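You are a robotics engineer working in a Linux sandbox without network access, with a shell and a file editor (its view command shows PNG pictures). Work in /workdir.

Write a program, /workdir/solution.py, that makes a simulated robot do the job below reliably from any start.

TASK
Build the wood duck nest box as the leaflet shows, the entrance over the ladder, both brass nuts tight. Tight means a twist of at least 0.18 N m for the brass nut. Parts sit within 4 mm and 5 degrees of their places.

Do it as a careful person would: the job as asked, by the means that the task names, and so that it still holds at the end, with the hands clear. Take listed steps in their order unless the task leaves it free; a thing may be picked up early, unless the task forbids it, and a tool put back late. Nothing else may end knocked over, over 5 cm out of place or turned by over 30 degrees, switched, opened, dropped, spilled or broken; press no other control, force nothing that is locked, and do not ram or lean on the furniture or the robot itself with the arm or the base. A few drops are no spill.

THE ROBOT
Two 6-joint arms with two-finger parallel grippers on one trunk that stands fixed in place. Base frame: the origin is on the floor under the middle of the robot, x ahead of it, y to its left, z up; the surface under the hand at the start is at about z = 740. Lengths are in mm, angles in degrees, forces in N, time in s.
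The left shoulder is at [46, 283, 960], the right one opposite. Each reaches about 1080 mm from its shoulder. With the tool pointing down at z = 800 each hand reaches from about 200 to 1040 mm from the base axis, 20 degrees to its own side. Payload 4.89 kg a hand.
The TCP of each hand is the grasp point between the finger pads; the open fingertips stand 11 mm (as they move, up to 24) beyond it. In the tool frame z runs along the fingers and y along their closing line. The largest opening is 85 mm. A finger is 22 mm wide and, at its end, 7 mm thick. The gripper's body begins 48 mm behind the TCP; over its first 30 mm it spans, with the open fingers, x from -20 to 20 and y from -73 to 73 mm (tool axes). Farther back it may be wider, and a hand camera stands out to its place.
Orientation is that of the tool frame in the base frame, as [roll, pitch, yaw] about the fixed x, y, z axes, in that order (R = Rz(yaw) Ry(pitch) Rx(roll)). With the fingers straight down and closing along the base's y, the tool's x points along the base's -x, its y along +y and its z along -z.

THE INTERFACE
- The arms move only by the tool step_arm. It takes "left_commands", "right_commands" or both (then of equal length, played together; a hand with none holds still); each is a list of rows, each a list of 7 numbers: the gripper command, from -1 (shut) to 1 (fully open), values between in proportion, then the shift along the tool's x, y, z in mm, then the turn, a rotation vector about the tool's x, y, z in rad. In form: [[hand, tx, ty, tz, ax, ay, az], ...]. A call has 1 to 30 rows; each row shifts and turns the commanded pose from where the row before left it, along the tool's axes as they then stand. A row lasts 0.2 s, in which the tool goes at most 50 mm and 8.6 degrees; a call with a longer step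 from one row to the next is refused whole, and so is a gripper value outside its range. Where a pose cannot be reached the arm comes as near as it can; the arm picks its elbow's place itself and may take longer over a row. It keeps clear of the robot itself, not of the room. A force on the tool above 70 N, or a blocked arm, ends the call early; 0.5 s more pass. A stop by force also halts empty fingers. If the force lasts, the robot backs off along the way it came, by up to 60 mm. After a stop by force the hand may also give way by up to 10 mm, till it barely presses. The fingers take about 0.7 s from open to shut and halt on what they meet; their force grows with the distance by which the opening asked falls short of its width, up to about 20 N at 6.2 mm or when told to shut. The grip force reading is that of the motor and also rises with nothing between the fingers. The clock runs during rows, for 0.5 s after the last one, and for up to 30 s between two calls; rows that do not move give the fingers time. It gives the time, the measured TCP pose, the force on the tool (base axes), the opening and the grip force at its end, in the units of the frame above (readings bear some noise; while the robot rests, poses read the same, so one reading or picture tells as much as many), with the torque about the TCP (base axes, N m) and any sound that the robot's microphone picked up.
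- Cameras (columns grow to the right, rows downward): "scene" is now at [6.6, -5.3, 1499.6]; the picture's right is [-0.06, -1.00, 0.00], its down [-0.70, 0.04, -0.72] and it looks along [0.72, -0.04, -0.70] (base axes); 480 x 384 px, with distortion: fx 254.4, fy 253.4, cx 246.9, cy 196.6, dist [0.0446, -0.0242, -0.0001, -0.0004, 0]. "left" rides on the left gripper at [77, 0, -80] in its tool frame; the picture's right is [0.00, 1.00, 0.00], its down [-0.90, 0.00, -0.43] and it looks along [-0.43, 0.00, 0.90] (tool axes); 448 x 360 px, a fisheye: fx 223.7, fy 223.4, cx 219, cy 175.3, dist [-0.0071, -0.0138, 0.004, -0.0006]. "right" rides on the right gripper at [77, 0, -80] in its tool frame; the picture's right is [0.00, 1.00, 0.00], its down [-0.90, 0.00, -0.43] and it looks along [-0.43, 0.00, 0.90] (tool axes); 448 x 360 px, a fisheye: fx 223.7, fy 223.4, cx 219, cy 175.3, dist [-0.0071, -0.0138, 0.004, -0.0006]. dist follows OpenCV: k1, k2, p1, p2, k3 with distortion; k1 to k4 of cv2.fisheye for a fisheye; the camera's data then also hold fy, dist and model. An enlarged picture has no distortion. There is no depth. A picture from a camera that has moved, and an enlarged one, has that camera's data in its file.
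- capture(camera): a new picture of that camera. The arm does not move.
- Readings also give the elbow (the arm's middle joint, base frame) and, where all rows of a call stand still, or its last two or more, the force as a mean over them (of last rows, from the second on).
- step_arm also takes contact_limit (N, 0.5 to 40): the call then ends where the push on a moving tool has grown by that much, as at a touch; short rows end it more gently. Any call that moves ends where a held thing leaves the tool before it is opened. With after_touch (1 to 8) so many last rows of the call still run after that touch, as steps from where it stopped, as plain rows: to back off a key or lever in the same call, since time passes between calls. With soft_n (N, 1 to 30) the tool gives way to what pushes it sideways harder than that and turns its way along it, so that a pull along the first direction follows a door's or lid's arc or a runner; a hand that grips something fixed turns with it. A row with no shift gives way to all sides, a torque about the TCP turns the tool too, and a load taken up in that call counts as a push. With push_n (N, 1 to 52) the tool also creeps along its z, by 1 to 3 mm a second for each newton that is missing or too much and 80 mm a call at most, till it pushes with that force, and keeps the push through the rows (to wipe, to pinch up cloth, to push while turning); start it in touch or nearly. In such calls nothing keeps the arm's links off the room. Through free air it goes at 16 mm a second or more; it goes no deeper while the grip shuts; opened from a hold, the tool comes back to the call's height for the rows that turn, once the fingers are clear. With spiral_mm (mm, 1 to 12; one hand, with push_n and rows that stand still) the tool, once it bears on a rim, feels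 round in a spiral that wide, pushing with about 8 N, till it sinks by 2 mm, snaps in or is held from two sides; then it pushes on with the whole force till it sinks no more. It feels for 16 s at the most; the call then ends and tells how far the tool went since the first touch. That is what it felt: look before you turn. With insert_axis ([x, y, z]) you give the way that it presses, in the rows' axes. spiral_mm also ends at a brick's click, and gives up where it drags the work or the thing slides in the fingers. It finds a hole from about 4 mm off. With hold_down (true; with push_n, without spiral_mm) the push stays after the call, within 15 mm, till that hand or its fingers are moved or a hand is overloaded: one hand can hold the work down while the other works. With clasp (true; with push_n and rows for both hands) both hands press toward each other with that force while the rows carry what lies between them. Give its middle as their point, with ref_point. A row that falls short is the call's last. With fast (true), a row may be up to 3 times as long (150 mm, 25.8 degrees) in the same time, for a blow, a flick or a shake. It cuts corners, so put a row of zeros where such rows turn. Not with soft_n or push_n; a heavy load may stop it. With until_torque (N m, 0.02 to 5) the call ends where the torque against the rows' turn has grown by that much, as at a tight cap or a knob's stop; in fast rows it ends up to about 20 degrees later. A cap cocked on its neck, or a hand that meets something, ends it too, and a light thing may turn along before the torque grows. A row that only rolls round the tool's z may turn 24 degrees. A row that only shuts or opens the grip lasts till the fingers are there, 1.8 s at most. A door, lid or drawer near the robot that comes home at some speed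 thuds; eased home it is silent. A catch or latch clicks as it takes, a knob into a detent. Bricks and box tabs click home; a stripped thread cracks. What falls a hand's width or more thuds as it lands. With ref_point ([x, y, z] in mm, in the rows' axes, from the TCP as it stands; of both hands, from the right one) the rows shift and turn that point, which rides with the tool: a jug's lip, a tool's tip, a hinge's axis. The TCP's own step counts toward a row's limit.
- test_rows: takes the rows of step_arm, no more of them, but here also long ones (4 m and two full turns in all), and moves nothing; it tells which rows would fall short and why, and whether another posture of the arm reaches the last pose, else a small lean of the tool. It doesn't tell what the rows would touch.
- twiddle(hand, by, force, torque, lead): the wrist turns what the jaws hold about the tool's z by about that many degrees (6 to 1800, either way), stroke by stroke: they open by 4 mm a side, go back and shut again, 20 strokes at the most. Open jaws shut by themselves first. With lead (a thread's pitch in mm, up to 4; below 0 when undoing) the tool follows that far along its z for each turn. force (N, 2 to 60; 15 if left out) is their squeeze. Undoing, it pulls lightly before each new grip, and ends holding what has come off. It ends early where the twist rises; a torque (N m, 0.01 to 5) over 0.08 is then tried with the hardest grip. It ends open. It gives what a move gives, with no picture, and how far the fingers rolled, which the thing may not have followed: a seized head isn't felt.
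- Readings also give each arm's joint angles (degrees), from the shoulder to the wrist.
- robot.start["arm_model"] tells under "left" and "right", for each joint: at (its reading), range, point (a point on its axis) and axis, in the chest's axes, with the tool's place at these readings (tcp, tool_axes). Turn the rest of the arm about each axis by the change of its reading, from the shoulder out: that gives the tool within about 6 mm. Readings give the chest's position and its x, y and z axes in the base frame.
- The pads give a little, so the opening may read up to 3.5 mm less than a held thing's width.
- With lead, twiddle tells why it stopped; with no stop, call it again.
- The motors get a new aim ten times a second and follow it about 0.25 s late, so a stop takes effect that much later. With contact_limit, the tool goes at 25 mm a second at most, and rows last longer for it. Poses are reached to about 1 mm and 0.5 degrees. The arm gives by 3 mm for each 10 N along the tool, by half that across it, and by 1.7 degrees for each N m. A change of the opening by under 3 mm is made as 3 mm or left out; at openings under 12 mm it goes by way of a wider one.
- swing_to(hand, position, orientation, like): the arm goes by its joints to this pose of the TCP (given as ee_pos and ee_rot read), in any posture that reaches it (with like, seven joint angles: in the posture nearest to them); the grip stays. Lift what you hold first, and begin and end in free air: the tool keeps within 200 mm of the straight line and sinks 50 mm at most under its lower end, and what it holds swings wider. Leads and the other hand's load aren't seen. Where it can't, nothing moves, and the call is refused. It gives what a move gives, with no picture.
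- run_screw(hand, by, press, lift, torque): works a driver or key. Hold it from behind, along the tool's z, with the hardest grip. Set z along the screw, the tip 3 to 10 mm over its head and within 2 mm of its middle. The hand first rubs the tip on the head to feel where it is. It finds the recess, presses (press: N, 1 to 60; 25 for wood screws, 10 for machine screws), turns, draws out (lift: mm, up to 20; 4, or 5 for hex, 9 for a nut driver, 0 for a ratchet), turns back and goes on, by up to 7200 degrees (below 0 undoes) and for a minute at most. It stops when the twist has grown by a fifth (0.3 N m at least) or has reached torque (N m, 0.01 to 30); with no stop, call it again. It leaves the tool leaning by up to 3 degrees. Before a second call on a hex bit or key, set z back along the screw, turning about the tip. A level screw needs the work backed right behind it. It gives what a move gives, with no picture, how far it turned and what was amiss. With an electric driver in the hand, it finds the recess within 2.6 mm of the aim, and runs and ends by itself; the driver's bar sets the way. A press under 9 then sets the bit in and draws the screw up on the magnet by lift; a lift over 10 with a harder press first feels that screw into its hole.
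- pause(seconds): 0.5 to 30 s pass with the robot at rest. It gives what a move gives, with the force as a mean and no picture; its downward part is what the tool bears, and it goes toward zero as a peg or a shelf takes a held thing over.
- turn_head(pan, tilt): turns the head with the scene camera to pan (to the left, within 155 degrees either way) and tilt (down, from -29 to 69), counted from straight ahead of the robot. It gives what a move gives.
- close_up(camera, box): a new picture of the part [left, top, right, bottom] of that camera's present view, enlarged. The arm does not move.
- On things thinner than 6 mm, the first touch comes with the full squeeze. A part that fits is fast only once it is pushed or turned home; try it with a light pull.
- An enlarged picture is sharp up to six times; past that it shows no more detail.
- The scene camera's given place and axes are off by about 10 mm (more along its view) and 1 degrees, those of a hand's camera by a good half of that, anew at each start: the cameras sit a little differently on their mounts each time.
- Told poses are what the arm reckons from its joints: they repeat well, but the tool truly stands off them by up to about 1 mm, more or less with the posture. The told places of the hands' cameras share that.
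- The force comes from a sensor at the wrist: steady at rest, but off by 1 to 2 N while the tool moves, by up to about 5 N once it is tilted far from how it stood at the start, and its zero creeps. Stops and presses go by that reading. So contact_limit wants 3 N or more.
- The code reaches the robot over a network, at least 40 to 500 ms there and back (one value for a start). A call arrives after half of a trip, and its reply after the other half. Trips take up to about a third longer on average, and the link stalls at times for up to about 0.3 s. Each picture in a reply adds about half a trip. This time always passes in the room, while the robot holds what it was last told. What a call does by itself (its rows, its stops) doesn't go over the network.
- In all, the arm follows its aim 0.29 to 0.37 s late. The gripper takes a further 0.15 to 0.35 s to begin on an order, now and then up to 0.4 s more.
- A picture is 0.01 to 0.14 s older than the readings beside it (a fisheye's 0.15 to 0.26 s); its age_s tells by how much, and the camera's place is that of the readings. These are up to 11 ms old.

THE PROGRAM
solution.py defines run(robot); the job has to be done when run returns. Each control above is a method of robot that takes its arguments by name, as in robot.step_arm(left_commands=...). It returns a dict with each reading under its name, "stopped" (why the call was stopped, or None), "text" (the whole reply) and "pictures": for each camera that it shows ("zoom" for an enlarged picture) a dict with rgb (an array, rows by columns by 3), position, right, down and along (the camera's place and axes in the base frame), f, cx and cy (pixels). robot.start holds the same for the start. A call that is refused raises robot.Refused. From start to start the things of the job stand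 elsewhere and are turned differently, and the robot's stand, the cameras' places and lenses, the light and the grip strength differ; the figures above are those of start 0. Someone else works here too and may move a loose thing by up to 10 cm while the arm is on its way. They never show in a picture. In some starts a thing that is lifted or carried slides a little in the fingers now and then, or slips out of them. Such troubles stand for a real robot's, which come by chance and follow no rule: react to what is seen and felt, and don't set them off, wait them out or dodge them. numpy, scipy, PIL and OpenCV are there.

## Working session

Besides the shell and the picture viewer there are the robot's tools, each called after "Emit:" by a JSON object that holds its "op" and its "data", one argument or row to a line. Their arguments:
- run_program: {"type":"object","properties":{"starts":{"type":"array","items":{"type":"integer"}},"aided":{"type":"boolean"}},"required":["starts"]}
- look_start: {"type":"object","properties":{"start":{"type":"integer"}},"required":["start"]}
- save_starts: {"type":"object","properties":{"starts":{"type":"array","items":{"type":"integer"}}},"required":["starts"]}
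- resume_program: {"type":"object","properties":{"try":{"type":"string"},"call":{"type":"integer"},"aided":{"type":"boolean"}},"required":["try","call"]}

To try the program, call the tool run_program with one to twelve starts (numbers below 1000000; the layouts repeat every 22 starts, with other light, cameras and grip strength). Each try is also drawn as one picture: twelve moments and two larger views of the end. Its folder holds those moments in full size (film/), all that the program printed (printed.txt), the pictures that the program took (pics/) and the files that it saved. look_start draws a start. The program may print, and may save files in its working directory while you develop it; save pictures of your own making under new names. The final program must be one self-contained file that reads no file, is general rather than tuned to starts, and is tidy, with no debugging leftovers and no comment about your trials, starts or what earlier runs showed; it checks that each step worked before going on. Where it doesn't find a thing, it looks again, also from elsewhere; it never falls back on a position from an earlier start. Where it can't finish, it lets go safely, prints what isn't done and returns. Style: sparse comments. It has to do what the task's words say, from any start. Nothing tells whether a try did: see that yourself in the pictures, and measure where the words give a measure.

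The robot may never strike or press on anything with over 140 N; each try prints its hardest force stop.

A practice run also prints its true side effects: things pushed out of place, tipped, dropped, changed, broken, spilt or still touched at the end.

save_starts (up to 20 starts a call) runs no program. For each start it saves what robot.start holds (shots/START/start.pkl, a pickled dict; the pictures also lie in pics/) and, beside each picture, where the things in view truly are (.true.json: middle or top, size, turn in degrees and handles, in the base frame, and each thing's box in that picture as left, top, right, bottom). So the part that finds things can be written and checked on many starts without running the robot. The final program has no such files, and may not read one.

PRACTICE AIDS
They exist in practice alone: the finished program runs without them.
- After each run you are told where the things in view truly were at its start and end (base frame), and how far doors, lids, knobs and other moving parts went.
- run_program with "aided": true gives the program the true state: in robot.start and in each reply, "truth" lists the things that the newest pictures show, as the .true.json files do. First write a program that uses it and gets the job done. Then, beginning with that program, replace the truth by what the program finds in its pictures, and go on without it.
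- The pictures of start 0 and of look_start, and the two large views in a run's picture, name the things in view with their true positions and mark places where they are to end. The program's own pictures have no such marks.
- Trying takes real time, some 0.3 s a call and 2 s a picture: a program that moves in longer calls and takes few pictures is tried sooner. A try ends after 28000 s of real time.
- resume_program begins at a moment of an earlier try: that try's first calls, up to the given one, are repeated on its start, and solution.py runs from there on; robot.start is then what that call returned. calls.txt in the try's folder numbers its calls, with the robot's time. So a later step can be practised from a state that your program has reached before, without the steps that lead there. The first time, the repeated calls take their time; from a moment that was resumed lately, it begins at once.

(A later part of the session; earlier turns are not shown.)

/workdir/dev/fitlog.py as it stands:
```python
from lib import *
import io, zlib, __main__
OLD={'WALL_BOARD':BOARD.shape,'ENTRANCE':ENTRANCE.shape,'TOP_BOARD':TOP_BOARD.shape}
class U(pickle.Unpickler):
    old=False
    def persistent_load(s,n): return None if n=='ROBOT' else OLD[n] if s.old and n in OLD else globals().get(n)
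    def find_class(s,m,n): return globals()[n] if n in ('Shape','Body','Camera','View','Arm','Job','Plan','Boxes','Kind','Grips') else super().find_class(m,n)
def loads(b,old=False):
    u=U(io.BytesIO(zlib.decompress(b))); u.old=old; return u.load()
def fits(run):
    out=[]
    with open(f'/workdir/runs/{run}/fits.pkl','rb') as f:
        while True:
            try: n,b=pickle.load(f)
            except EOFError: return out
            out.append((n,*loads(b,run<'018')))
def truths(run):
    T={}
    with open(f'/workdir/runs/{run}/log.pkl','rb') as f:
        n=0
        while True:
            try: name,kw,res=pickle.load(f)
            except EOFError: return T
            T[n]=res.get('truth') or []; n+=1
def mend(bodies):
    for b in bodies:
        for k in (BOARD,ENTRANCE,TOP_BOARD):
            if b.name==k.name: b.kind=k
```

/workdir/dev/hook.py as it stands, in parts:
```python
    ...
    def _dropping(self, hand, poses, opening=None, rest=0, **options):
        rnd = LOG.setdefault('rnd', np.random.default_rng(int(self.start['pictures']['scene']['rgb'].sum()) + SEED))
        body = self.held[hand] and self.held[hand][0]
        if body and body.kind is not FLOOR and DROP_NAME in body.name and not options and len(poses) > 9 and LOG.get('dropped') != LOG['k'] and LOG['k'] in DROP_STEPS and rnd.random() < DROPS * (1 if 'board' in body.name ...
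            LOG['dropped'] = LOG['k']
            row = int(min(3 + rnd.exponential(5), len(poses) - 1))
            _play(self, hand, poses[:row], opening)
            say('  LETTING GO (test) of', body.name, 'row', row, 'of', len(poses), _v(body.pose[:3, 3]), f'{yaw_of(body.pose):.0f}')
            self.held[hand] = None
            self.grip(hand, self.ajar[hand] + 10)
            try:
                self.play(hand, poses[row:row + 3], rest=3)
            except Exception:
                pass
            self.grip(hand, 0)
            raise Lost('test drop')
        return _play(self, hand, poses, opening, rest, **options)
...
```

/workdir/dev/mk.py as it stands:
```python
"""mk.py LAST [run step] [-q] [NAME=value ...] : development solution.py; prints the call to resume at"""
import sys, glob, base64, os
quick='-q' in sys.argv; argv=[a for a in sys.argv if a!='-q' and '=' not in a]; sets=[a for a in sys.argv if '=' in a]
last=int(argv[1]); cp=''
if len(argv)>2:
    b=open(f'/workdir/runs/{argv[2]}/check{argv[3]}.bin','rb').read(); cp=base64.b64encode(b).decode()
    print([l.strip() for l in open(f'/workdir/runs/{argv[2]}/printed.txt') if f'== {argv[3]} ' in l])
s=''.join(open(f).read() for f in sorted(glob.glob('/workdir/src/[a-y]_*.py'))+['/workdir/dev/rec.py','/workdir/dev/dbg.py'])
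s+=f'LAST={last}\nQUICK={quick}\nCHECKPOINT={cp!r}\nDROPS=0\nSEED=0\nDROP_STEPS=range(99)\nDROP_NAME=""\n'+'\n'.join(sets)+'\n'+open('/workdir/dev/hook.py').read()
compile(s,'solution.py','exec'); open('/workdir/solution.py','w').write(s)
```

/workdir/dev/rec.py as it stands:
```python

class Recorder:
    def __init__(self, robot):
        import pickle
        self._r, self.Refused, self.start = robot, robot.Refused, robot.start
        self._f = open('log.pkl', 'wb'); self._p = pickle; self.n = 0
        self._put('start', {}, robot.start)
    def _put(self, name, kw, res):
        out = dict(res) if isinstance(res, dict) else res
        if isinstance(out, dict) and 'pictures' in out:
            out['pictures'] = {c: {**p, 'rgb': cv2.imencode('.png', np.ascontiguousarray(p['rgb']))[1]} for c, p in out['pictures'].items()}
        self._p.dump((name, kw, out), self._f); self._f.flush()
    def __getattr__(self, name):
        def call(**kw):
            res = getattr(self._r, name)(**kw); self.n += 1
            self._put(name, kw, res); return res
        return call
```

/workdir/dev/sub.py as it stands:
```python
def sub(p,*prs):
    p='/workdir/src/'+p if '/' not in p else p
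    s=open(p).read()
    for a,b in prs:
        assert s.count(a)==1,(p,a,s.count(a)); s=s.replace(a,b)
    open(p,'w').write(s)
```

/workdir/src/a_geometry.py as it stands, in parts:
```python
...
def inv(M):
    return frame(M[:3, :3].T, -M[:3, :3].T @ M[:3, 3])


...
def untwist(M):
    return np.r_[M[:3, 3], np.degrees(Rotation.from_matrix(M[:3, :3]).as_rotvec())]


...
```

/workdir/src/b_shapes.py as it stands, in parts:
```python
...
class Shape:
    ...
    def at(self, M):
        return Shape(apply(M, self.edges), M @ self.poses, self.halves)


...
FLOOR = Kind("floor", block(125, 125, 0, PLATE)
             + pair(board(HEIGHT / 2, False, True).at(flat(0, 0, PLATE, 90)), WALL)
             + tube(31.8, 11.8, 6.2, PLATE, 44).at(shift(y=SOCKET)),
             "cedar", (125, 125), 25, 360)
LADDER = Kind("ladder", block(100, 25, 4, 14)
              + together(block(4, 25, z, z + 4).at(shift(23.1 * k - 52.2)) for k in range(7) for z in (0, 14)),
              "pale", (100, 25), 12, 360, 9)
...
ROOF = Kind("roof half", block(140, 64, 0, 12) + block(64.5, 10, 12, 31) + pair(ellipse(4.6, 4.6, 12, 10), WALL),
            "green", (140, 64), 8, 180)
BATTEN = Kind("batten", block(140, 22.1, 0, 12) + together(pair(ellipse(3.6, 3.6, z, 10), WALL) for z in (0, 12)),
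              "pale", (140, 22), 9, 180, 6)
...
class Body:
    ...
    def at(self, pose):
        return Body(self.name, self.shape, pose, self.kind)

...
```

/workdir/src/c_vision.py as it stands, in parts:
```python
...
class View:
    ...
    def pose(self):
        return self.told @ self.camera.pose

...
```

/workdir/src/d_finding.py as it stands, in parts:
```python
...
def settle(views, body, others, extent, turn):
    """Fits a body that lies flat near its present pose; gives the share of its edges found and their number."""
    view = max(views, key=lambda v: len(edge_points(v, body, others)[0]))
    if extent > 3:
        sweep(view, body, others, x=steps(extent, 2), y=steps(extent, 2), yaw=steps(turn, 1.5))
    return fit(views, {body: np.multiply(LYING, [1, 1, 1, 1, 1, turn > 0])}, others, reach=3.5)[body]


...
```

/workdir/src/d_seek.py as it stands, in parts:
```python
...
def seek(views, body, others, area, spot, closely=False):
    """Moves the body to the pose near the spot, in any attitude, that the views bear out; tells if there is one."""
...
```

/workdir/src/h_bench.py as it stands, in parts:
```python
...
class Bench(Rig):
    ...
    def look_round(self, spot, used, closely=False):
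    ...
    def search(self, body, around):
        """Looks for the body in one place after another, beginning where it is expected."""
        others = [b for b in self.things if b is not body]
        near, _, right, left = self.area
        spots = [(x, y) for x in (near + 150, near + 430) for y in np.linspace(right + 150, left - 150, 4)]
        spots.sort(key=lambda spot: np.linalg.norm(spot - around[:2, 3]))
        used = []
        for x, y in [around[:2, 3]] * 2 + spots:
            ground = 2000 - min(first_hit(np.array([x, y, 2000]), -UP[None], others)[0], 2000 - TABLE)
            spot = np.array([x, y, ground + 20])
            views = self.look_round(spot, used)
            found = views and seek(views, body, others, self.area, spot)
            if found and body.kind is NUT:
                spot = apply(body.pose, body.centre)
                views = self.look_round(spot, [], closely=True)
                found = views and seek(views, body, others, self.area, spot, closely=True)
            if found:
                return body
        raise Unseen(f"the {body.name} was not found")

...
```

View /workdir/dev/v/sheet.png

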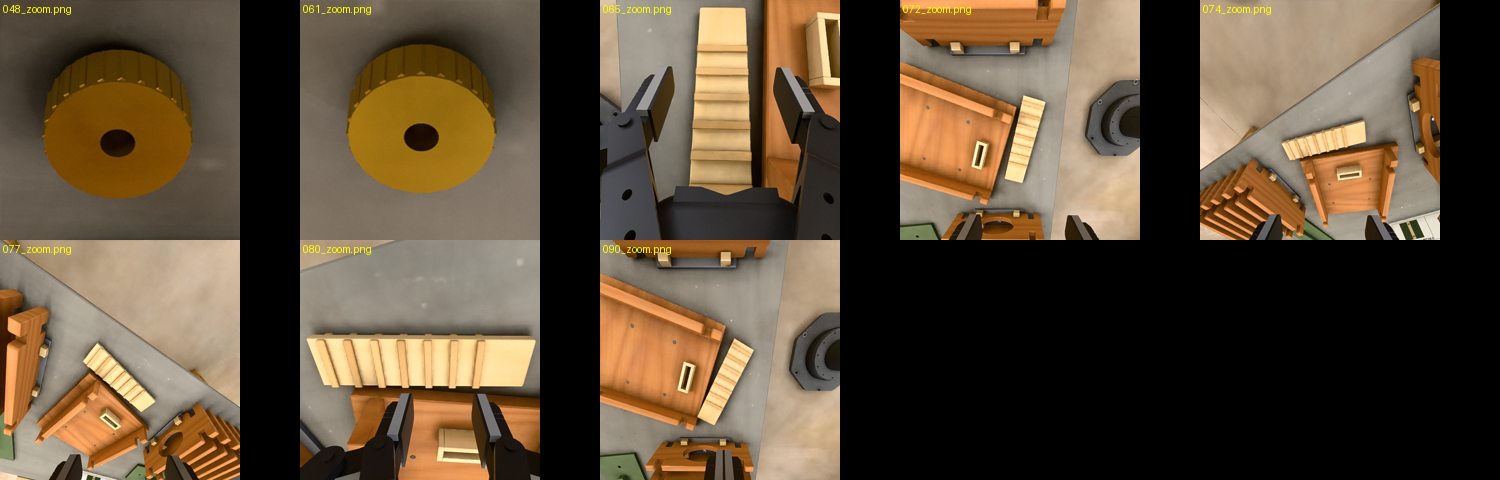

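```bash
cd /workdir; cat src/d_finding.py; cat dev/dbg.py; cat dev/z10.py
```

```text
# ---------------------------------------------------------------- finding things by their colour

# Ranges of red over green, green over blue and brightness (logarithms), counted from the table's.
COLOURS = {
    "table": ((-0.06, 0.07), (-0.06, 0.09), (-1.2, 0.18)),
    "paper": ((-0.12, 0.02), (-0.14, 0.05), (0.15, 2.0)),
    "cedar": ((0.21, 0.8), (0.2, 1.3), (-2.0, 0.45)),
    "green": ((-0.45, -0.07), (0.1, 0.7), (-2.0, 0.2)),
    "pale": ((-0.08, 0.2), (0.07, 0.42), (-0.05, 2.0)),
    "brass": ((-0.08, 0.45), (0.38, 1.8), (-1.2, 0.7)),
    "glare": ((-0.02, 0.2), (0.1, 0.45), (0.2, 2.0)),
}
YELLOWNESS = (-1.7, 1.0, 0.2)  # tells shaded brass from wood
CELL, LEAFLET = 3.0, 440.0


def hues(view, uv):
    t = view.sample(uv)
    return np.stack([t[..., 0] - t[..., 1], t[..., 1] - t[..., 2], t[..., 1]], -1)


def tint(view, uv, colour):
    """1 where the colour shows, -1 where another does, 0 where glare may hide that of brass."""
    c = hues(view, uv) - view.camera.grey

    def shows(name):
        low, high = np.array(COLOURS[name]).T
        return ((c > low) & (c < high)).all(-1)

    if colour == "brass":
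        return np.where(shows(colour) & (c @ YELLOWNESS > 0.15), 1, shows("glare") - 1)
    return np.where(shows(colour), 1, -1)


def grid(area, z, cell=CELL):
    x, y = np.meshgrid(np.arange(area[0], area[1], cell), np.arange(area[2], area[3], cell))
    return np.stack([x, y, np.full_like(x, z)], -1)


def learn_grey(views, area):
    """The commonest dull colour on the table is the table's."""
    seen = []
    for view in views:
        uv = view.project(grid(area, TABLE, 8.0))
        seen.append(hues(view, uv)[view.inside(uv)])
    c = np.concatenate(seen)
    c = c[(np.abs(c[:, :2] - 0.09) < 0.2).all(1) & (c[:, 2] > 4.3)]
    tries = c[::len(c) // 60 + 1]
    grey = max(tries, key=lambda g: (np.abs(c - g) < (0.03, 0.03, 0.15)).all(1).sum())
    views[0].camera.grey = np.median(c[(np.abs(c - grey) < (0.05, 0.05, 0.3)).all(1)], axis=0)


def chart(views, P, colour, others):
    """For a grid of points: 1 where the colour shows, -1 where another does, 0 where nothing is seen."""
    total, count = np.zeros(P.shape[:2]), np.zeros(P.shape[:2])
    for view in views:
        uv = view.project(P)
        seen = view.inside(uv) & ~view.covered(uv, others)
        total += seen * tint(view, uv, colour)
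        count += seen
    return (total / np.maximum(count, 1)).astype(np.float32)


def blobs(views, area, kind, others, count=3):
    """The likeliest poses on the table for a flat thing of that kind, with their scores."""
    a, b = kind.half
    margin = math.hypot(a, b) + 15
    P = grid(np.add(area, (-margin, margin, -margin, margin)), TABLE + kind.level)
    image = chart(views, P, kind.colour, others)
    x, y = np.meshgrid(*[steps(margin, CELL)] * 2)
    yaws = [0.0] if kind.period == 0 else np.arange(0, 90 if a == b else 180, 5.0)
    scores = []
    for yaw in yaws:
        c, s = math.cos(math.radians(yaw)), math.sin(math.radians(yaw))
        out = np.maximum(np.abs(c * x + s * y) - a, np.abs(c * y - s * x) - b) if kind.period else np.hypot(x, y) - a
        core, ring = (cv2.filter2D(image, -1, mask / mask.sum()) for mask in (out < -1, (out > 3) & (out < 14)))
        scores.append((core - ring) / 2 * (core > 0.05))
    score, which = np.max(scores, 0), np.argmax(scores, 0)
    score[(P[..., 0] < area[0]) | (P[..., 0] > area[1]) | (P[..., 1] < area[2]) | (P[..., 1] > area[3])] = 0
    found = []
    while len(found) < count and score.max() > 0.2:
        at = np.unravel_index(score.argmax(), score.shape)
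        found.append((flat(*P[at][:2], TABLE, yaws[which[at]]), float(score[at])))
        score[np.linalg.norm(P - P[at], axis=-1) < 1.6 * b] = 0
    return found


LYING = [8, 8, 0, 0, 0, 4]


def settle(views, body, others, extent, turn):
    """Fits a body that lies flat near its present pose; gives the share of its edges found and their number."""
    view = max(views, key=lambda v: len(edge_points(v, body, others)[0]))
    if extent > 3:
        sweep(view, body, others, x=steps(extent, 2), y=steps(extent, 2), yaw=steps(turn, 1.5))
    return fit(views, {body: np.multiply(LYING, [1, 1, 1, 1, 1, turn > 0])}, others, reach=3.5)[body]


def borne_out(views, body, others):
    """Whether a fair part of the body is seen to hide the table, and it cuts into nothing else."""
    a, b = body.kind.half
    P = apply(body.pose, grid((-0.7 * a, 0.71 * a, -0.7 * b, 0.71 * b), body.kind.level, 0.2 * b))
    bare = chart(views, P, "table", others)
    solids = Boxes.join([Boxes.of(other.shape, other.pose) for other in others])
    return ((bare < 0).mean() > max(0.25, 2 * (bare > 0).mean())
            and Boxes.of(body.shape, body.pose[None]).distance(solids)[0] > -3)


def guesses(kind):
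    """The turns that leave the outline alike but not the thing."""
    return range(0, kind.period or 1, 90 if kind.half[0] == kind.half[1] else 180)


def find(views, area, kind, others):
    """The body of that kind that is best borne out by colour and edges, or None."""
    best, merit = None, 0.0
    candidates = blobs(views, area, kind, others)
    for pose, score in candidates:
        if score < 0.7 * candidates[0][1]:
            break
        for turn in guesses(kind):
            body = Body.of(kind, pose @ rot("z", turn))
            share, count = settle(views, body, others, kind.half[1] / 8 + 5, 4.5 * (kind.period > 0))
            if share > 0.55 and count > 12 and share + score > merit and borne_out(views, body, others):
                best, merit = body, share + score
    return best


def longest_run(values):
    """Start and end of the stretch with the greatest sum."""
    total = np.r_[0, np.cumsum(values)]
    end = int((total - np.minimum.accumulate(total)).argmax())
    return int(total[:end + 1].argmin()), end - 1


def find_table(views, area, others):
    """The table top's bounds: near, far, right, left."""
    P = grid(area, TABLE)
    image = chart(views, P, "table", others)
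    right, left = longest_run(image[:, image.shape[1] // 3:2 * image.shape[1] // 3].sum(1))
    near, far = longest_run(image[right:left + 1].sum(0))
    return P[0, near, 0], P[0, far, 0], P[right, 0, 1], P[left, 0, 1]


def find_leaflet(views, area, others):
    """A block behind the leaflet's lower edge, or None."""
    P = grid(area, TABLE)
    paper = (chart(views, P, "paper", others) > 0).astype(np.uint8)
    paper = cv2.morphologyEx(cv2.morphologyEx(paper, cv2.MORPH_CLOSE, np.ones((5, 5))), cv2.MORPH_OPEN, np.ones((5, 5)))
    outlines = cv2.findContours(paper, cv2.RETR_EXTERNAL, cv2.CHAIN_APPROX_SIMPLE)[0]
    outline = max(outlines, key=cv2.contourArea, default=None)
    if outline is None or cv2.contourArea(outline) * CELL ** 2 < 5000:
        return None
    hull = cv2.approxPolyDP(cv2.convexHull(outline), 2.5, True)[:, 0]
    corners = P[hull[:, 1], hull[:, 0]]
    a, b = max(zip(corners, np.roll(corners, 1, axis=0)), key=lambda e: e[1][1] - e[0][1])
    pose = flat(*a, math.degrees(math.atan2(a[0] - b[0], b[1] - a[1])))
    Q = apply(inv(pose), P[outline[:, 0, 1], outline[:, 0, 0]])
    ends = Q[Q[:, 0] < 50, 1]
    unseen = max(6, LEAFLET - np.ptp(ends))
    return Body("leaflet", cuboid((-6, ends.min() - unseen, 0), (200, ends.max() + unseen, 330)), pose)


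# ================= development only
import pickle, io, base64, zlib, traceback, time as _time
class _P(pickle.Pickler):
    def persistent_id(self, o):
        if isinstance(o, Recorder): return 'ROBOT'
        return _NAMES.get(id(o))
class _U(pickle.Unpickler):
    def persistent_load(self, n): return None if n == 'ROBOT' else globals()[n]
def dumps(o):
    global _NAMES
    _NAMES = {id(v): k for k, v in globals().items() if isinstance(v, (Shape, Kind, Grips)) or isinstance(v, type) and v in (Shape, Body, Camera, View, Arm, Job, Plan, Boxes)}
    f = io.BytesIO(); _P(f).dump(o); return zlib.compress(f.getvalue(), 1)
def loads(b): return _U(io.BytesIO(zlib.decompress(b))).load()
LOG = {'on': False, 'rec': None, 'n0': 0}
def _v(a, n=1): return '[' + ' '.join(f'{x:.{n}f}' for x in a) + ']'
def say(*a): print(f"{LOG['rec'].n + LOG['n0']:4d}", *a, flush=True)
_fit = fit
def fit(views, loose, others=(), reach=6.0):
    if not LOG['on']: return _fit(views, loose, others, reach)
    for v in views: v.__dict__.pop('tones', None); v.__dict__.pop('slopes', None)
    with open('fits.pkl', 'ab') as f: pickle.dump((LOG['rec'].n + LOG['n0'], dumps((views, loose, list(others), reach))), f)
    before = {b: b.pose for b in loose}
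    out = _fit(views, loose, others, reach)
    say('   fit', ' | '.join(f"{b.name} {_v(untwist(inv(before[b]) @ b.pose))} {out[b][0]:.2f}/{out[b][1]}" for b in out))
    return out
Job.force = lambda self, hand: np.array(self.state.get(f'{hand}_mean force', self.state[f'{hand}_wrist_force']))
def _wrap(name, after):
    old = getattr(Job, name)
    def new(self, *a, **k):
        r = old(self, *a, **k); after(self, r, *a, **k); return r
    setattr(Job, name, new)
def _call(self, r, name, **k):
    hand = k.get('hand') or ('left' if 'left_commands' in k else 'right')
    opts = {a: b for a, b in k.items() if 'commands' not in a and a not in ('insert_axis', 'hand')}
    heard = [l for l in self.state['text'].split('\n') if 'heard' in l or 'sound' in l]
    if heard: say('   SOUND', heard)
    if r or name != 'step_arm' or 'push_n' in k:
        say('  ', name, hand, opts, _v(self.state[hand + '_ee_pos']), 'F', _v(self.force(hand)), 'gap', self.gap(hand), '->', 'CONTACT' if r and 'as much as was asked' in r else r, '|', self.state.get('fingers rolled', ''))
_wrap('call', _call)
def _gname(g): return next(k for k, v in globals().items() if v is g)
_wrap('take', lambda s, r, b, p: say('  took', b.name, _gname(p.grips), p.hand, 'at', _v(b.pose[:3, 3]), f'{yaw_of(b.pose):.0f}', _v(b.pose[:3, 2], 2), 'grip', _v(p.grip[:3, 3]), _v(p.grip[:3, 2], 2), 'off', _v(untwist(inv(p.grip) @ s.held[p.hand][1])), 'gap', s.gap(p.hand)))
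_wrap('seat', lambda s, r, h, goal, *a, **k: say('  seat', r, _v(untwist(inv(goal) @ s.held[h][0].pose)), 'box', _v(s.box.pose[:3, 3]), f'{yaw_of(s.box.pose):.1f}'))
_wrap('set_down', lambda s, r, h, goal: say('  set down at', _v(goal[:3, 3]), f'{yaw_of(goal):.0f}', _v(goal[:3, 2], 2)))
_wrap('install', lambda s, r, b, *a, **k: say('  installed', b.name, _v(untwist(r))))
_seek = seek
def seek(views, body, others, area, spot, closely=False):
    for v in views: v.__dict__.pop('tones', None); v.__dict__.pop('slopes', None)
    open(f"seek{LOG['rec'].n + LOG['n0']}.bin", 'wb').write(dumps((views, body, others, area, spot)))
    on, LOG['on'] = LOG['on'], False
    ok = _seek(views, body, others, area, spot, closely)
    LOG['on'] = on
    mid = apply(body.pose, body.shape.edges.reshape(-1, 3).mean(0))
    say('  SEEK', body.name, ok, 'spot', _v(spot, 0), 'middle', _v(mid), f'{yaw_of(body.pose):.0f}', 'x', _v(body.pose[:3, 0], 2), 'z', _v(body.pose[:3, 2], 2))
    return ok
def run(robot):
    robot = LOG['rec'] = Recorder(robot); first = 0
    if CHECKPOINT:
        first, LOG['n0'], job = loads(base64.b64decode(CHECKPOINT)); job.robot = robot; job.state = robot.start
        for b in job.nuts.values(): b.shape = NUT.shape
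    else:
        job = Job(robot)
    try:
        for k, (name, step) in enumerate(job.steps()):
            if k < first: continue
            LOG['on'] = k > 0
            job.state = {a: b for a, b in job.state.items() if a != 'pictures'}
            open(f'check{k}.bin', 'wb').write(dumps((k, robot.n + LOG['n0'], job)))
            say(f"== {k} {name}  t={job.state['clock']:.0f} real={_time.time() % 100000:.0f}")
            if k >= LAST: return
            LOG['k'] = k
            step()
            if k == 0: say(' | '.join(f"{b.name} {_v(b.pose[:2, 3], 0)} {yaw_of(b.pose):.0f}" for b in job.things if 'board' not in b.name), _v(job.area, 0))
        end = 'ALL DONE'
    except Failed as e:
        end = f'FAILED {e}'
    except Exception:
        end = traceback.format_exc()
    LOG['k'] = 99
    job.clear_hands()
    print('PADDING' + '-' * 2500); say(end)
from fitlog import *
for a in sys.argv[1:]:
  run,n=a.split(':')
  views,body,others,area,spot=loads(open(f'../runs/{run}/seek{n}.bin','rb').read()); body.shape=body.kind.shape
  near, far, right, left = area
  S=Seeker(views,body,others,Body("table", cuboid((near, right, -60), (far, left, 0)), shift(z=TABLE)),spot)
  print(a,spot,[v.camera.name for v in views],[(p[:2,3].round(),round(s,2)) for p,s in blobs(views,area,body.kind,others)])
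  for pose in S.candidates()[:5]:
    tr=body.at(pose); r=fit(views,{tr:adrift(body)},others,reach=6)[tr]
    print(apply(pose,body.centre),pose[:3,2],S.score(pose[None]),'->',apply(tr.pose,body.centre),tr.pose[:3,2],np.round(r,2),round(agreement(views,tr,others),2),S.rests(tr.pose),S.score(tr.pose[None]))
```

```bash
cd /workdir/dev; cat > /tmp/p4.py <<'EOF'
from sub import sub
sub('d_finding.py',
('''def longest_run(values):''','''def follow(views, bodies):
    """Moves those of the loose parts that the views show to have been pushed elsewhere."""
    for body in bodies:
        if body.kind in (FLOOR, ROOF, BATTEN, LADDER) and body.level:
            others, trial = [b for b in bodies if b is not body], body.at(body.pose)
            share, count = settle(views, trial, others, 0, 3)
            if share < 0.5 and count > 150:
                trial.pose = body.pose
                share, count = settle(views, trial, others, 104, 3)
                if share > 0.7 and count > 150:
                    body.pose = trial.pose


def longest_run(values):'''))
sub('h_bench.py',
('''            views = self.look_round(spot, used)
            found =''','''            views = self.look_round(spot, used)
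            if views:
                follow(views, others)
            found ='''))
EOF
PYTHONPATH=. python /tmp/p4.py; cat > z12.py <<'EOF'
from fitlog import *
import os
fs=sorted(glob.glob('/workdir/runs/'+sys.argv[1]+'/seek*.bin'))
print(len(fs))
for f in fs:
    try: views,body,others,area,spot=loads(open(f,'rb').read())
    except Exception as e: print(f,e); continue
    if not views or views[0].focal[0]>700: continue
    t=time.time(); out=[]
    for b in others:
        for k in (FLOOR,ROOF,BATTEN,LADDER):
            if b.name==k.name:
                b.kind=k
                oth=[o for o in others if o is not b]; tr=b.at(b.pose)
                if not b.level: continue
                r=settle(views,tr,oth,0,3)
                if r[0]<0.5 and r[1]>150:
                    tr.pose=b.pose; r2=settle(views,tr,oth,104,3)
                    out.append(f"{b.name} {np.round(r,2)} -> {np.round(r2,2)} {np.round(untwist(inv(b.pose)@tr.pose)[[0,1,5]],1)}"+(' MOVED' if r2[0]>0.7 and r2[1]>150 else ''))
    if out: print(f[14:],body.name,round(time.time()-t,1),out,flush=True)
EOF
time python z12.py '02[5-9]_*'
```

```text
212
025_start98/seek221.bin wall board 1.7 ['floor [   0.48 1212.  ] -> [   0.5 1220. ] [-0.7  0.7  0.3]']
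025_start99/seek159.bin wall board 1.6 ['floor [   0.47 2319.  ] -> [   0.6 2398. ] [-1.3  1.  -3.1]']
029_start145/seek60.bin ladder 1.0 ['floor [  0.31 927.  ] -> [   0.94 1014.  ] [-21.5  45.3  -0.7] MOVED']
029_start145/seek75.bin ladder 1.0 ['floor [  0.21 928.  ] -> [   0.9 1047. ] [-22.1  45.1  -0.8] MOVED']
029_start145/seek87.bin ladder 1.0 ['floor [  0.22 926.  ] -> [   0.88 1053.  ] [-21.9  45.2  -0.8] MOVED']
real	0m42.240s
user	0m41.805s
sys	0m0.464s
```

```bash
cd /workdir/dev; grep -h "SEEK\|trying\|took nut\|set down" ../runs/029_start143/printed.txt | cut -c1-200; echo; grep -h "SEEK\|trying\|took nut\|set down" ../runs/029_start152/printed.txt | cut -c1-200; cat > z13.py <<'EOF'
from fitlog import *
for a in sys.argv[1:]:
  run,n=a.split(':')
  views,body,others,area,spot=loads(open(f'../runs/{run}/seek{n}.bin','rb').read())
  follow(views,others); print(seek(views,body,others,area,spot),body.pose[:3,3],body.pose[:3,2])
EOF
python z13.py 029_start145:60 029_start145:75
```

```text
  28   took nut NUT_GRIPS left at [784.0 156.8 740.0] -0 [0.00 -0.00 1.00] grip [-0.0 -6.1 28.2] [0.00 0.34 -0.94] off [0.0 0.0 -0.9 0.3 0.0 -0.0] gap 27.4
the nut slipped out of the left hand: trying again
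  37   SEEK nut True spot [785 151 760] middle [800.4 135.9 746.1] 89 x [0.02 1.00 0.00] z [-0.00 -0.00 1.00]
  43   SEEK nut False spot [800 136 747] middle [800.4 135.9 746.1] 89 x [0.02 1.00 0.00] z [-0.00 -0.00 1.00]
  49   SEEK nut True spot [785 151 760] middle [799.2 135.5 746.1] -43 x [0.73 -0.68 -0.00] z [0.00 -0.00 1.00]
  55   SEEK nut True spot [799 136 748] middle [801.0 136.6 750.4] 76 x [0.24 0.97 -0.03] z [-0.24 0.09 0.97]
the nut is not where it was: trying again
  72   SEEK nut True spot [802 136 760] middle [799.1 128.2 746.1] 75 x [0.26 0.97 -0.00] z [-0.00 0.00 1.00]
  78   SEEK nut True spot [799 128 747] middle [799.3 128.5 746.1] -1 x [1.00 -0.01 0.00] z [-0.00 0.00 1.00]
  83   took nut NUT_GRIPS left at [798.7 128.4 740.0] -1 [-0.00 0.00 1.00] grip [-0.0 -1.6 26.8] [0.00 0.09 -1.00] off [-0.6 -0.0 0.2 -0.1 -0.1 0.2] gap 27.4
the nut slipped out of the left hand: trying again
  92   SEEK nut True spot [883 500 760] middle [790.8 581.6 740.8] 0 x [1.00 0.00 0.03] z [-0.03 0.02 1.00]
  98   SEEK nut True spot [791 582 742] middle [790.5 581.7 749.1] -180 x [-1.00 -0.00 -0.03] z [0.03 0.00 -1.00]
the nut is not where it was: trying again
 116   SEEK nut True spot [793 -159 760] middle [794.6 -166.9 746.1] -139 x [-0.75 -0.66 0.00] z [-0.00 0.00 1.00]
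 122   SEEK nut True spot [795 -167 748] middle [794.9 -166.8 746.1] -0 x [1.00 -0.00 0.00] z [-0.00 0.00 1.00]
 127   took nut NUT_GRIPS right at [794.7 -167.4 740.0] -0 [-0.00 0.00 1.00] grip [0.0 7.6 28.3] [-0.00 -0.42 -0.91] off [0.0 0.0 -0.2 0.0 -0.1 0.1] gap 26.6
 134   set down at [879.9 -600.3 740.0] 180 [0.00 0.00 1.00]
the ladder slipped out of the right hand: trying again
 147   SEEK ladder True spot [664 -44 760] middle [687.0 -62.5 749.0] -84 x [0.10 -1.00 0.00] z [-0.00 0.00 1.00]
the wall board slipped out of the left hand: trying again
 235   SEEK wall board True spot [741 333 768] middle [740.2 312.9 823.9] -180 x [-1.00 -0.00 -0.00] z [-0.00 -0.00 1.00]
the top board slipped out of the right hand: trying again
 361   SEEK top board True spot [779 -356 768] middle [777.1 -311.3 807.4] 1 x [1.00 0.01 -0.00] z [0.00 0.01 1.00]
the top board slid down in the right hand: trying again
 377   set down at [845.9 -332.3 740.0] 90 [0.00 0.00 1.00]
 449   took nut UPRIGHT_GRIPS right at [880.6 -599.6 740.0] 180 [-0.00 -0.00 1.00] grip [0.0 0.0 25.9] [0.00 0.00 -1.00] off [0.1 0.0 0.1 0.0 -0.0 0.3] gap 27.4
 467   took nut BOSS_GRIPS left at [789.7 582.2 754.8] -180 [0.00 -0.00 -1.00] grip [-0.0 11.5 -11.9] [0.00 -0.64 0.77] off [0.6 0.0 0.0 0.5 0.2 0.0] gap 26.3
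 473   set down at [885.9 435.2 754.0] 0 [0.00 -1.00 0.00]
 478   took nut NUT_GRIPS left at [885.6 435.4 754.0] -0 [-0.01 -0.99 -0.12] grip [0.0 11.5 27.4] [-0.00 -0.64 -0.77] off [0.1 0.0 -0.0 0.1 0.2 -0.0] gap 28.1
 484   set down at [885.9 187.7 740.0] 0 [0.00 0.00 1.00]
 489   took nut UPRIGHT_GRIPS left at [886.3 186.0 740.0] -0 [-0.00 0.00 1.00] grip [0.0 0.0 25.9] [0.00 0.00 -1.00] off [-0.6 -0.0 -0.3 0.0 -0.0 0.2] gap 27.8

  28   SEEK floor True spot [739 100 760] middle [1040.2 38.3 789.9] -7 x [0.99 -0.12 0.00] z [-0.00 -0.00 1.00]
  33   took nut NUT_GRIPS left at [845.9 102.5 740.0] -0 [-0.00 -0.00 1.00] grip [-1.5 -0.4 26.8] [0.08 0.02 -1.00] off [-0.3 0.0 -0.1 -0.0 0.1 -0.1] gap 27.3
the nut slipped out of the left hand: trying again
  42   SEEK nut True spot [937 566 760] middle [912.2 602.9 746.1] 36 x [0.81 0.59 0.00] z [-0.00 0.00 1.00]
  48   SEEK nut True spot [912 603 747] middle [912.1 602.9 746.1] 37 x [0.80 0.60 -0.00] z [-0.00 0.00 1.00]
  54   took nut NUT_GRIPS right at [830.1 -24.9 740.0] 0 [-0.00 0.00 1.00] grip [0.0 3.1 27.4] [-0.00 -0.17 -0.98] off [0.0 -0.0 -0.7 -0.1 0.1 0.1] gap 27.5
the nut slipped out of the right hand: trying again
  63   SEEK nut True spot [916 -401 760] middle [883.8 -449.0 746.1] 153 x [-0.89 0.46 -0.00] z [0.00 0.00 1.00]
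  69   SEEK nut True spot [884 -449 747] middle [886.3 -449.3 755.8] 112 x [-0.36 0.90 0.25] z [-0.62 -0.03 -0.79]
the wall board slipped out of the left hand: trying again
 115   SEEK wall board True spot [740 348 768] middle [743.5 331.1 823.2] -177 x [-1.00 -0.05 0.00] z [0.00 -0.07 1.00]
 129   set down at [884.4 48.0 740.0] -90 [0.00 0.00 1.00]
the wall board slipped out of the left hand: trying again
 180   SEEK wall board True spot [739 391 768] middle [744.8 391.1 804.1] -0 x [1.00 -0.00 -0.00] z [0.00 -0.00 1.00]
the nut is not where it was: trying again
 374   SEEK nut True spot [890 -449 760] middle [878.3 -448.5 746.1] 125 x [-0.57 0.82 0.00] z [-0.00 -0.00 1.00]
 380   SEEK nut True spot [878 -448 747] middle [879.3 -449.0 748.5] -55 x [0.57 -0.82 0.01] z [0.02 0.00 -1.00]
 385   took nut BOSS_GRIPS right at [878.9 -449.4 755.4] -55 [0.01 0.02 -1.00] grip [11.9 6.9 -10.3] [-0.66 -0.38 0.64] off [-0.2 -0.0 0.1 0.1 -0.0 0.3] gap 26.4
the nut is not where it was: trying again
 397   SEEK nut True spot [884 -399 760] middle [882.5 -392.1 753.0] -180 x [-0.50 -0.00 0.87] z [0.00 1.00 0.00]
 403   SEEK nut True spot [882 -391 753] middle [879.8 -392.2 752.8] -180 x [-0.50 -0.00 0.87] z [0.00 1.00 0.00]
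 408   took nut NUT_GRIPS right at [879.7 -399.2 752.6] 169 [0.01 0.99 -0.11] grip [10.0 5.8 27.4] [-0.56 -0.32 -0.77] off [0.3 -0.0 -1.3 0.0 0.2 -0.0] gap 28.1
 414   set down at [964.4 -312.0 740.0] 180 [0.00 0.00 1.00]
 419   took nut UPRIGHT_GRIPS right at [964.1 -312.8 740.0] 180 [-0.00 -0.00 1.00] grip [0.0 0.0 25.9] [0.00 0.00 -1.00] off [-0.6 0.0 -0.3 -0.0 -0.1 -0.1] gap 28.1
 436   took nut UPRIGHT_GRIPS left at [912.7 603.0 740.0] 37 [-0.00 0.00 1.00] grip [0.0 0.0 25.9] [0.00 0.00 -1.00] off [0.3 -0.0 -0.4 -0.2 0.0 -0.0] gap 26.4
True [668.64  40.5  740.  ] [-0. -0.  1.]
True [686.95  83.2  747.74] [-0.06 -0.05  1.  ]
```

```bash
cd /workdir/dev; python z10.py 029_start143:43 029_start143:55 029_start152:69; cat z5.py z6.py z4.py
```

```text
029_start143:43 [800.38 135.87 747.5 ] ['left', 'left', 'left'] [(array([801., 138.]), 0.74)]
[801.41 136.6  753.59] [-0.51  0.12  0.85] [1.55] -> [801.27 136.8  753.26] [-0.53  0.07  0.85] [  0.55 265.  ] 0.07 True [1.53]
[800.78 136.91 751.1 ] [-0.13  0.04  0.99] [1.54] -> [800.99 136.58 750.27] [-0.11 -0.08  0.99] [  0.5 236. ] 0.04 True [1.43]
[801.8  136.38 750.2 ] [-0.39 -0.07  0.92] [1.54] -> [800.76 136.91 751.39] [-0.27  0.08  0.96] [  0.57 245.  ] 0.07 True [1.38]
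[801.01 135.99 749.4 ] [-0.14 -0.06  0.99] [1.55] -> [800.76 136.67 750.91] [-0.2   0.03  0.98] [  0.59 244.  ] 0.07 True [1.41]
[801.41 136.6  753.59] [0. 0. 1.] [1.2] -> [799.72 136.87 752.63] [ 0.09 -0.09  0.99] [  0.53 263.  ] 0.05 True [1.3]
029_start143:55 [799.2  135.54 747.5 ] ['left', 'left', 'left'] [(array([801., 138.]), 0.71)]
[800.21 136.89 752.08] [-0.07  0.07  1.  ] [1.51] -> [800.85 136.4  751.05] [-0.08 -0.03  1.  ] [  0.54 261.  ] 0.03 True [1.25]
[801.17 136.09 749.26] [-0.16 -0.04  0.99] [1.51] -> [800.57 136.71 751.85] [-0.18  0.09  0.98] [  0.58 254.  ] 0.07 True [1.31]
[801.6  136.9  753.48] [-0.48  0.11  0.87] [1.48] -> [801.3  136.65 753.61] [-0.48  0.11  0.87] [  0.56 258.  ] 0.09 True [1.48]
[801.57 138.29 751.47] [-0.34 -0.13  0.93] [1.45] -> [800.69 136.73 751.79] [-0.24  0.09  0.97] [  0.61 251.  ] 0.09 True [1.42]
[800.21 136.89 752.08] [0. 0. 1.] [0.98] -> [799.55 136.99 753.55] [0.02 0.03 1.  ] [  0.56 268.  ] 0.07 True [0.98]
029_start152:69 [ 883.78 -448.98  747.5 ] ['right', 'right', 'right'] [(array([ 887., -449.]), 0.78)]
[ 885.54 -449.38  754.42] [-0.62 -0.03 -0.79] [1.84] -> [ 885.44 -449.32  754.7 ] [-0.62 -0.03 -0.79] [  0.9 310. ] 0.28 True [1.84]
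[ 883.   -449.53  751.05] [0.63 0.05 0.77] [1.88] -> [ 882.97 -449.4   751.5 ] [0.62 0.03 0.78] [  0.86 217.  ] 0.18 True [1.8]
[ 883.06 -449.52  749.81] [0.46 0.02 0.89] [1.77] -> [ 882.97 -449.45  751.49] [0.62 0.03 0.78] [  0.85 217.  ] 0.18 True [1.68]
[ 884.34 -448.62  750.62] [-0.04 -0.13  0.99] [1.81] -> [ 884.28 -448.8   751.41] [-0.08 -0.11  0.99] [  0.64 245.  ] 0.09 True [1.79]
[ 885.54 -449.38  754.42] [0. 0. 1.] [0.96] -> [ 884.59 -449.73  750.42] [-0.09  0.06  0.99] [  0.68 236.  ] 0.1 True [1.53]
from fitlog import *
from multiprocessing import Pool
L=[r for r in pickle.load(open('nutseeks.pkl','rb')) if r[2]]
def one(r):
    views,body,others,area,spot=loads(open(f'../runs/{r[0]}/seek{r[1]}.bin','rb').read())
    body.shape=NUT.shape
    t=time.time(); ok=seek(views,body,others,area,spot,True)
    return r[:2],(ok,body.pose,time.time()-t)
if __name__=='__main__':
    with Pool(2) as p: res=dict(p.map(one,L))
    pickle.dump(res,open(sys.argv[1],'wb')); print(len(res),sum(r[0] for r in res.values()),np.mean([r[2] for r in res.values()]))
from fitlog import *
res=pickle.load(open(sys.argv[1],'rb')); keys=list(res)
if len(sys.argv)>2 and sys.argv[2].endswith('pkl'):
    old=pickle.load(open(sys.argv[2],'rb'))
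    keys=[k for k in keys if old[k][0]!=res[k][0] or old[k][1][:3,2]@res[k][1][:3,2]<.99 or np.linalg.norm(old[k][1][:3,3]-res[k][1][:3,3])>1.5]
elif len(sys.argv)>2: keys=keys[int(sys.argv[2]):int(sys.argv[3])]
tiles=[]
for k in keys:
    views,body,others,area,spot=loads(open(f'../runs/{k[0]}/seek{k[1]}.bin','rb').read()); body.shape=NUT.shape
    ok,body.pose,_=res[k]; row=[]
    for v in views:
        im=overlay(v,[body],others,1); c=v.project(apply(body.pose,body.centre)); s=v.focal[0]*22/np.linalg.norm(v.pose[:3,3]-body.pose[:3,3])
        row.append(cv2.resize(cv2.getRectSubPix(im,(int(2*s),int(2*s)),tuple(map(float,c))),(125,125),interpolation=cv2.INTER_AREA))
    row+=[row[0]*0]*(3-len(row)); t=np.hstack(row)
    cv2.putText(t,f'{k[0][2:].replace("_start"," ")}:{k[1]} {"+" if ok else "NO"} {body.pose[2,2]:.2f}',(2,12),0,.42,(255,255,255),1); tiles.append(t)
print(len(tiles))
tiles+=[tiles[0]*0]*(-len(tiles)%4)
cv2.imwrite('v/a.png',np.vstack([np.hstack(tiles[i:i+4]) for i in range(0,len(tiles),4)]))
from fitlog import *
import re
out=[]
for f in sorted(glob.glob('../runs/02*/printed.txt')):
    run=f.split('/')[2]
    for l in open(f):
        if 'SEEK nut' in l:
            n=int(l.split()[0])
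            try: views,body,others,area,spot=loads(open(f'../runs/{run}/seek{n}.bin','rb').read())
            except Exception as e: print(run,n,'ERR',type(e).__name__); continue
            close=views[0].focal[0]>700
            out.append((run,n,close,'True' in l,l.split(' z ')[1].strip()))
print(len(out))
import collections
by=collections.defaultdict(list)
for r in out: by[r[0]].append(f"{r[1]}{'c' if r[2] else ''}{'+' if r[3] else '-'}"+(f"{float(r[4].strip('[]').split()[2]):.1f}" if r[3] else ''))
for k,v in by.items(): print(k,' '.join(v))
pickle.dump(out,open('nutseeks.pkl','wb'))
```

```bash
cd /workdir/dev; cat > z14.py <<'EOF'
from fitlog import *
rows=[]
for a in sys.argv[1:]:
  run,n=a.split(':')
  views,body,others,area,spot=loads(open(f'../runs/{run}/seek{n}.bin','rb').read())
  rows.append(np.hstack([cv2.resize(v.rgb[...,::-1].copy(),(400,400)) for v in views]))
cv2.imwrite('v/a.png',np.vstack(rows))
EOF
python z14.py 029_start143:55 029_start152:69
```

```text
(no output)
```

View /workdir/dev/v/a.png

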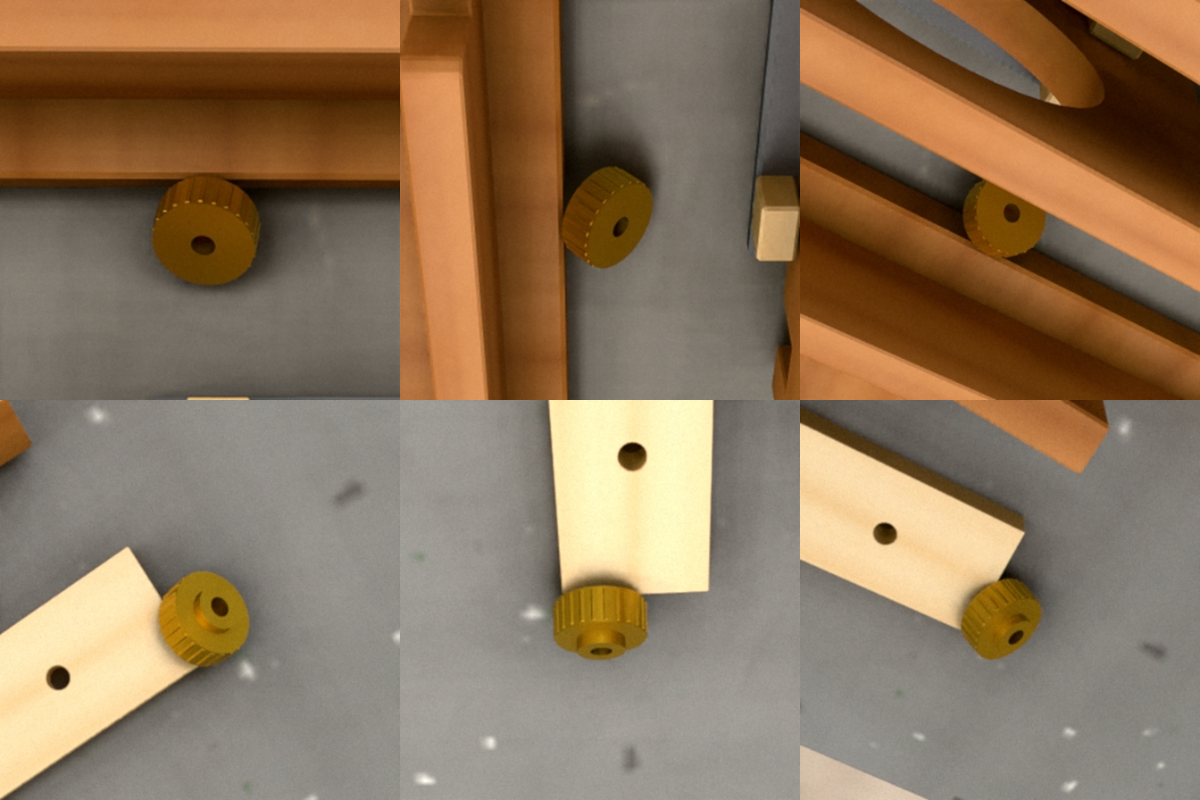

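```bash
cd /workdir/dev; cp -r ../src ../src_bak_1510; time python t_plan.py 0 3 7 13 2>&1 | cut -c1-300 | tail -12; sed -i 's/row = int(min(3 + rnd.exponential(5), len(poses) - 1))/row = int(rnd.uniform(3, len(poses) - 1))/' hook.py; cd ..; python dev/mk.py 99 DROPS=0.5 'DROP_NAME="nut"'; tail -32 solution.py | head -14
```

```text
006_start0 y0 0 OK sim 576 s, 227 calls, 48 pics, cpu 11, low 8.0 []
    nut:l x2 t10 r58/55 c11/20->657,552,90 | nut:r x0 t20 r51/48 c5/40->657,-584,180 | lad:l x11 t45 r34/50 c8/40 | way29 c15 | flo:l x98 t15 r63/56 c40/40->682,0,0 | plumb left [[-1.0, 0.0, 0.0], [0.0, 0.0, -1.0]] | roo:l x19 t28 r27/9 c40/15 | DRAW->936,-281 | roo:r x-2 t7 r38/36 c40/16 | bat:r x1
007_start7 y0 0 OK sim 560 s, 221 calls, 46 pics, cpu 8, low 8.5 []
    nut:r x-2 t20 r56/52 c24/26->617,-616,0 | nut:l x-5 t25 r47/47 c21/31->881,544,-90 | lad:r x-19 t45 r25/45 c19/27 | way32 c7 | flo:l x-98 t15 r49/52 c40/40->682,0,-0 | plumb left [[-1.0, 0.0, 0.0], [0.0, 0.0, -1.0]] | roo:l x11 t35 r35/25 c40/15 | roo:r x-19 t28 r31/43 c40/15 | bat:r x-24 t14 r6
007_start13 y0 50 OK sim 571 s, 225 calls, 48 pics, cpu 10, low 7.6 []
    nut:l x-0 t15 r56/49 c23/40->657,552,180 | nut:r x0 t15 r56/54 c16/40->649,-592,180 | lad:l x-4 t45 r28/68 c9/34 | way29 c18 | flo:l x98 t15 r51/55 c40/40->682,-20,0 | plumb left [[-1.0, 0.0, 0.0], [0.0, 0.0, -1.0]] | DRAW->926,434 | roo:l x9 t28 r43/15 c40/15 | roo:r x-19 t28 r31/43 c40/15 | ba
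CHECKPOINT=''
DROPS=0
SEED=0
DROP_STEPS=range(99)
DROP_NAME=""
DROPS=0.5
DROP_NAME="nut"

if QUICK:
    def _tighten(self, hand, grip):
        self.release(hand, shift(z=22) @ self.tool(hand))
    Job.tighten = _tighten
if DROPS:
    _play = Job.play
real	0m30.990s
user	0m29.868s
sys	0m0.390s
```

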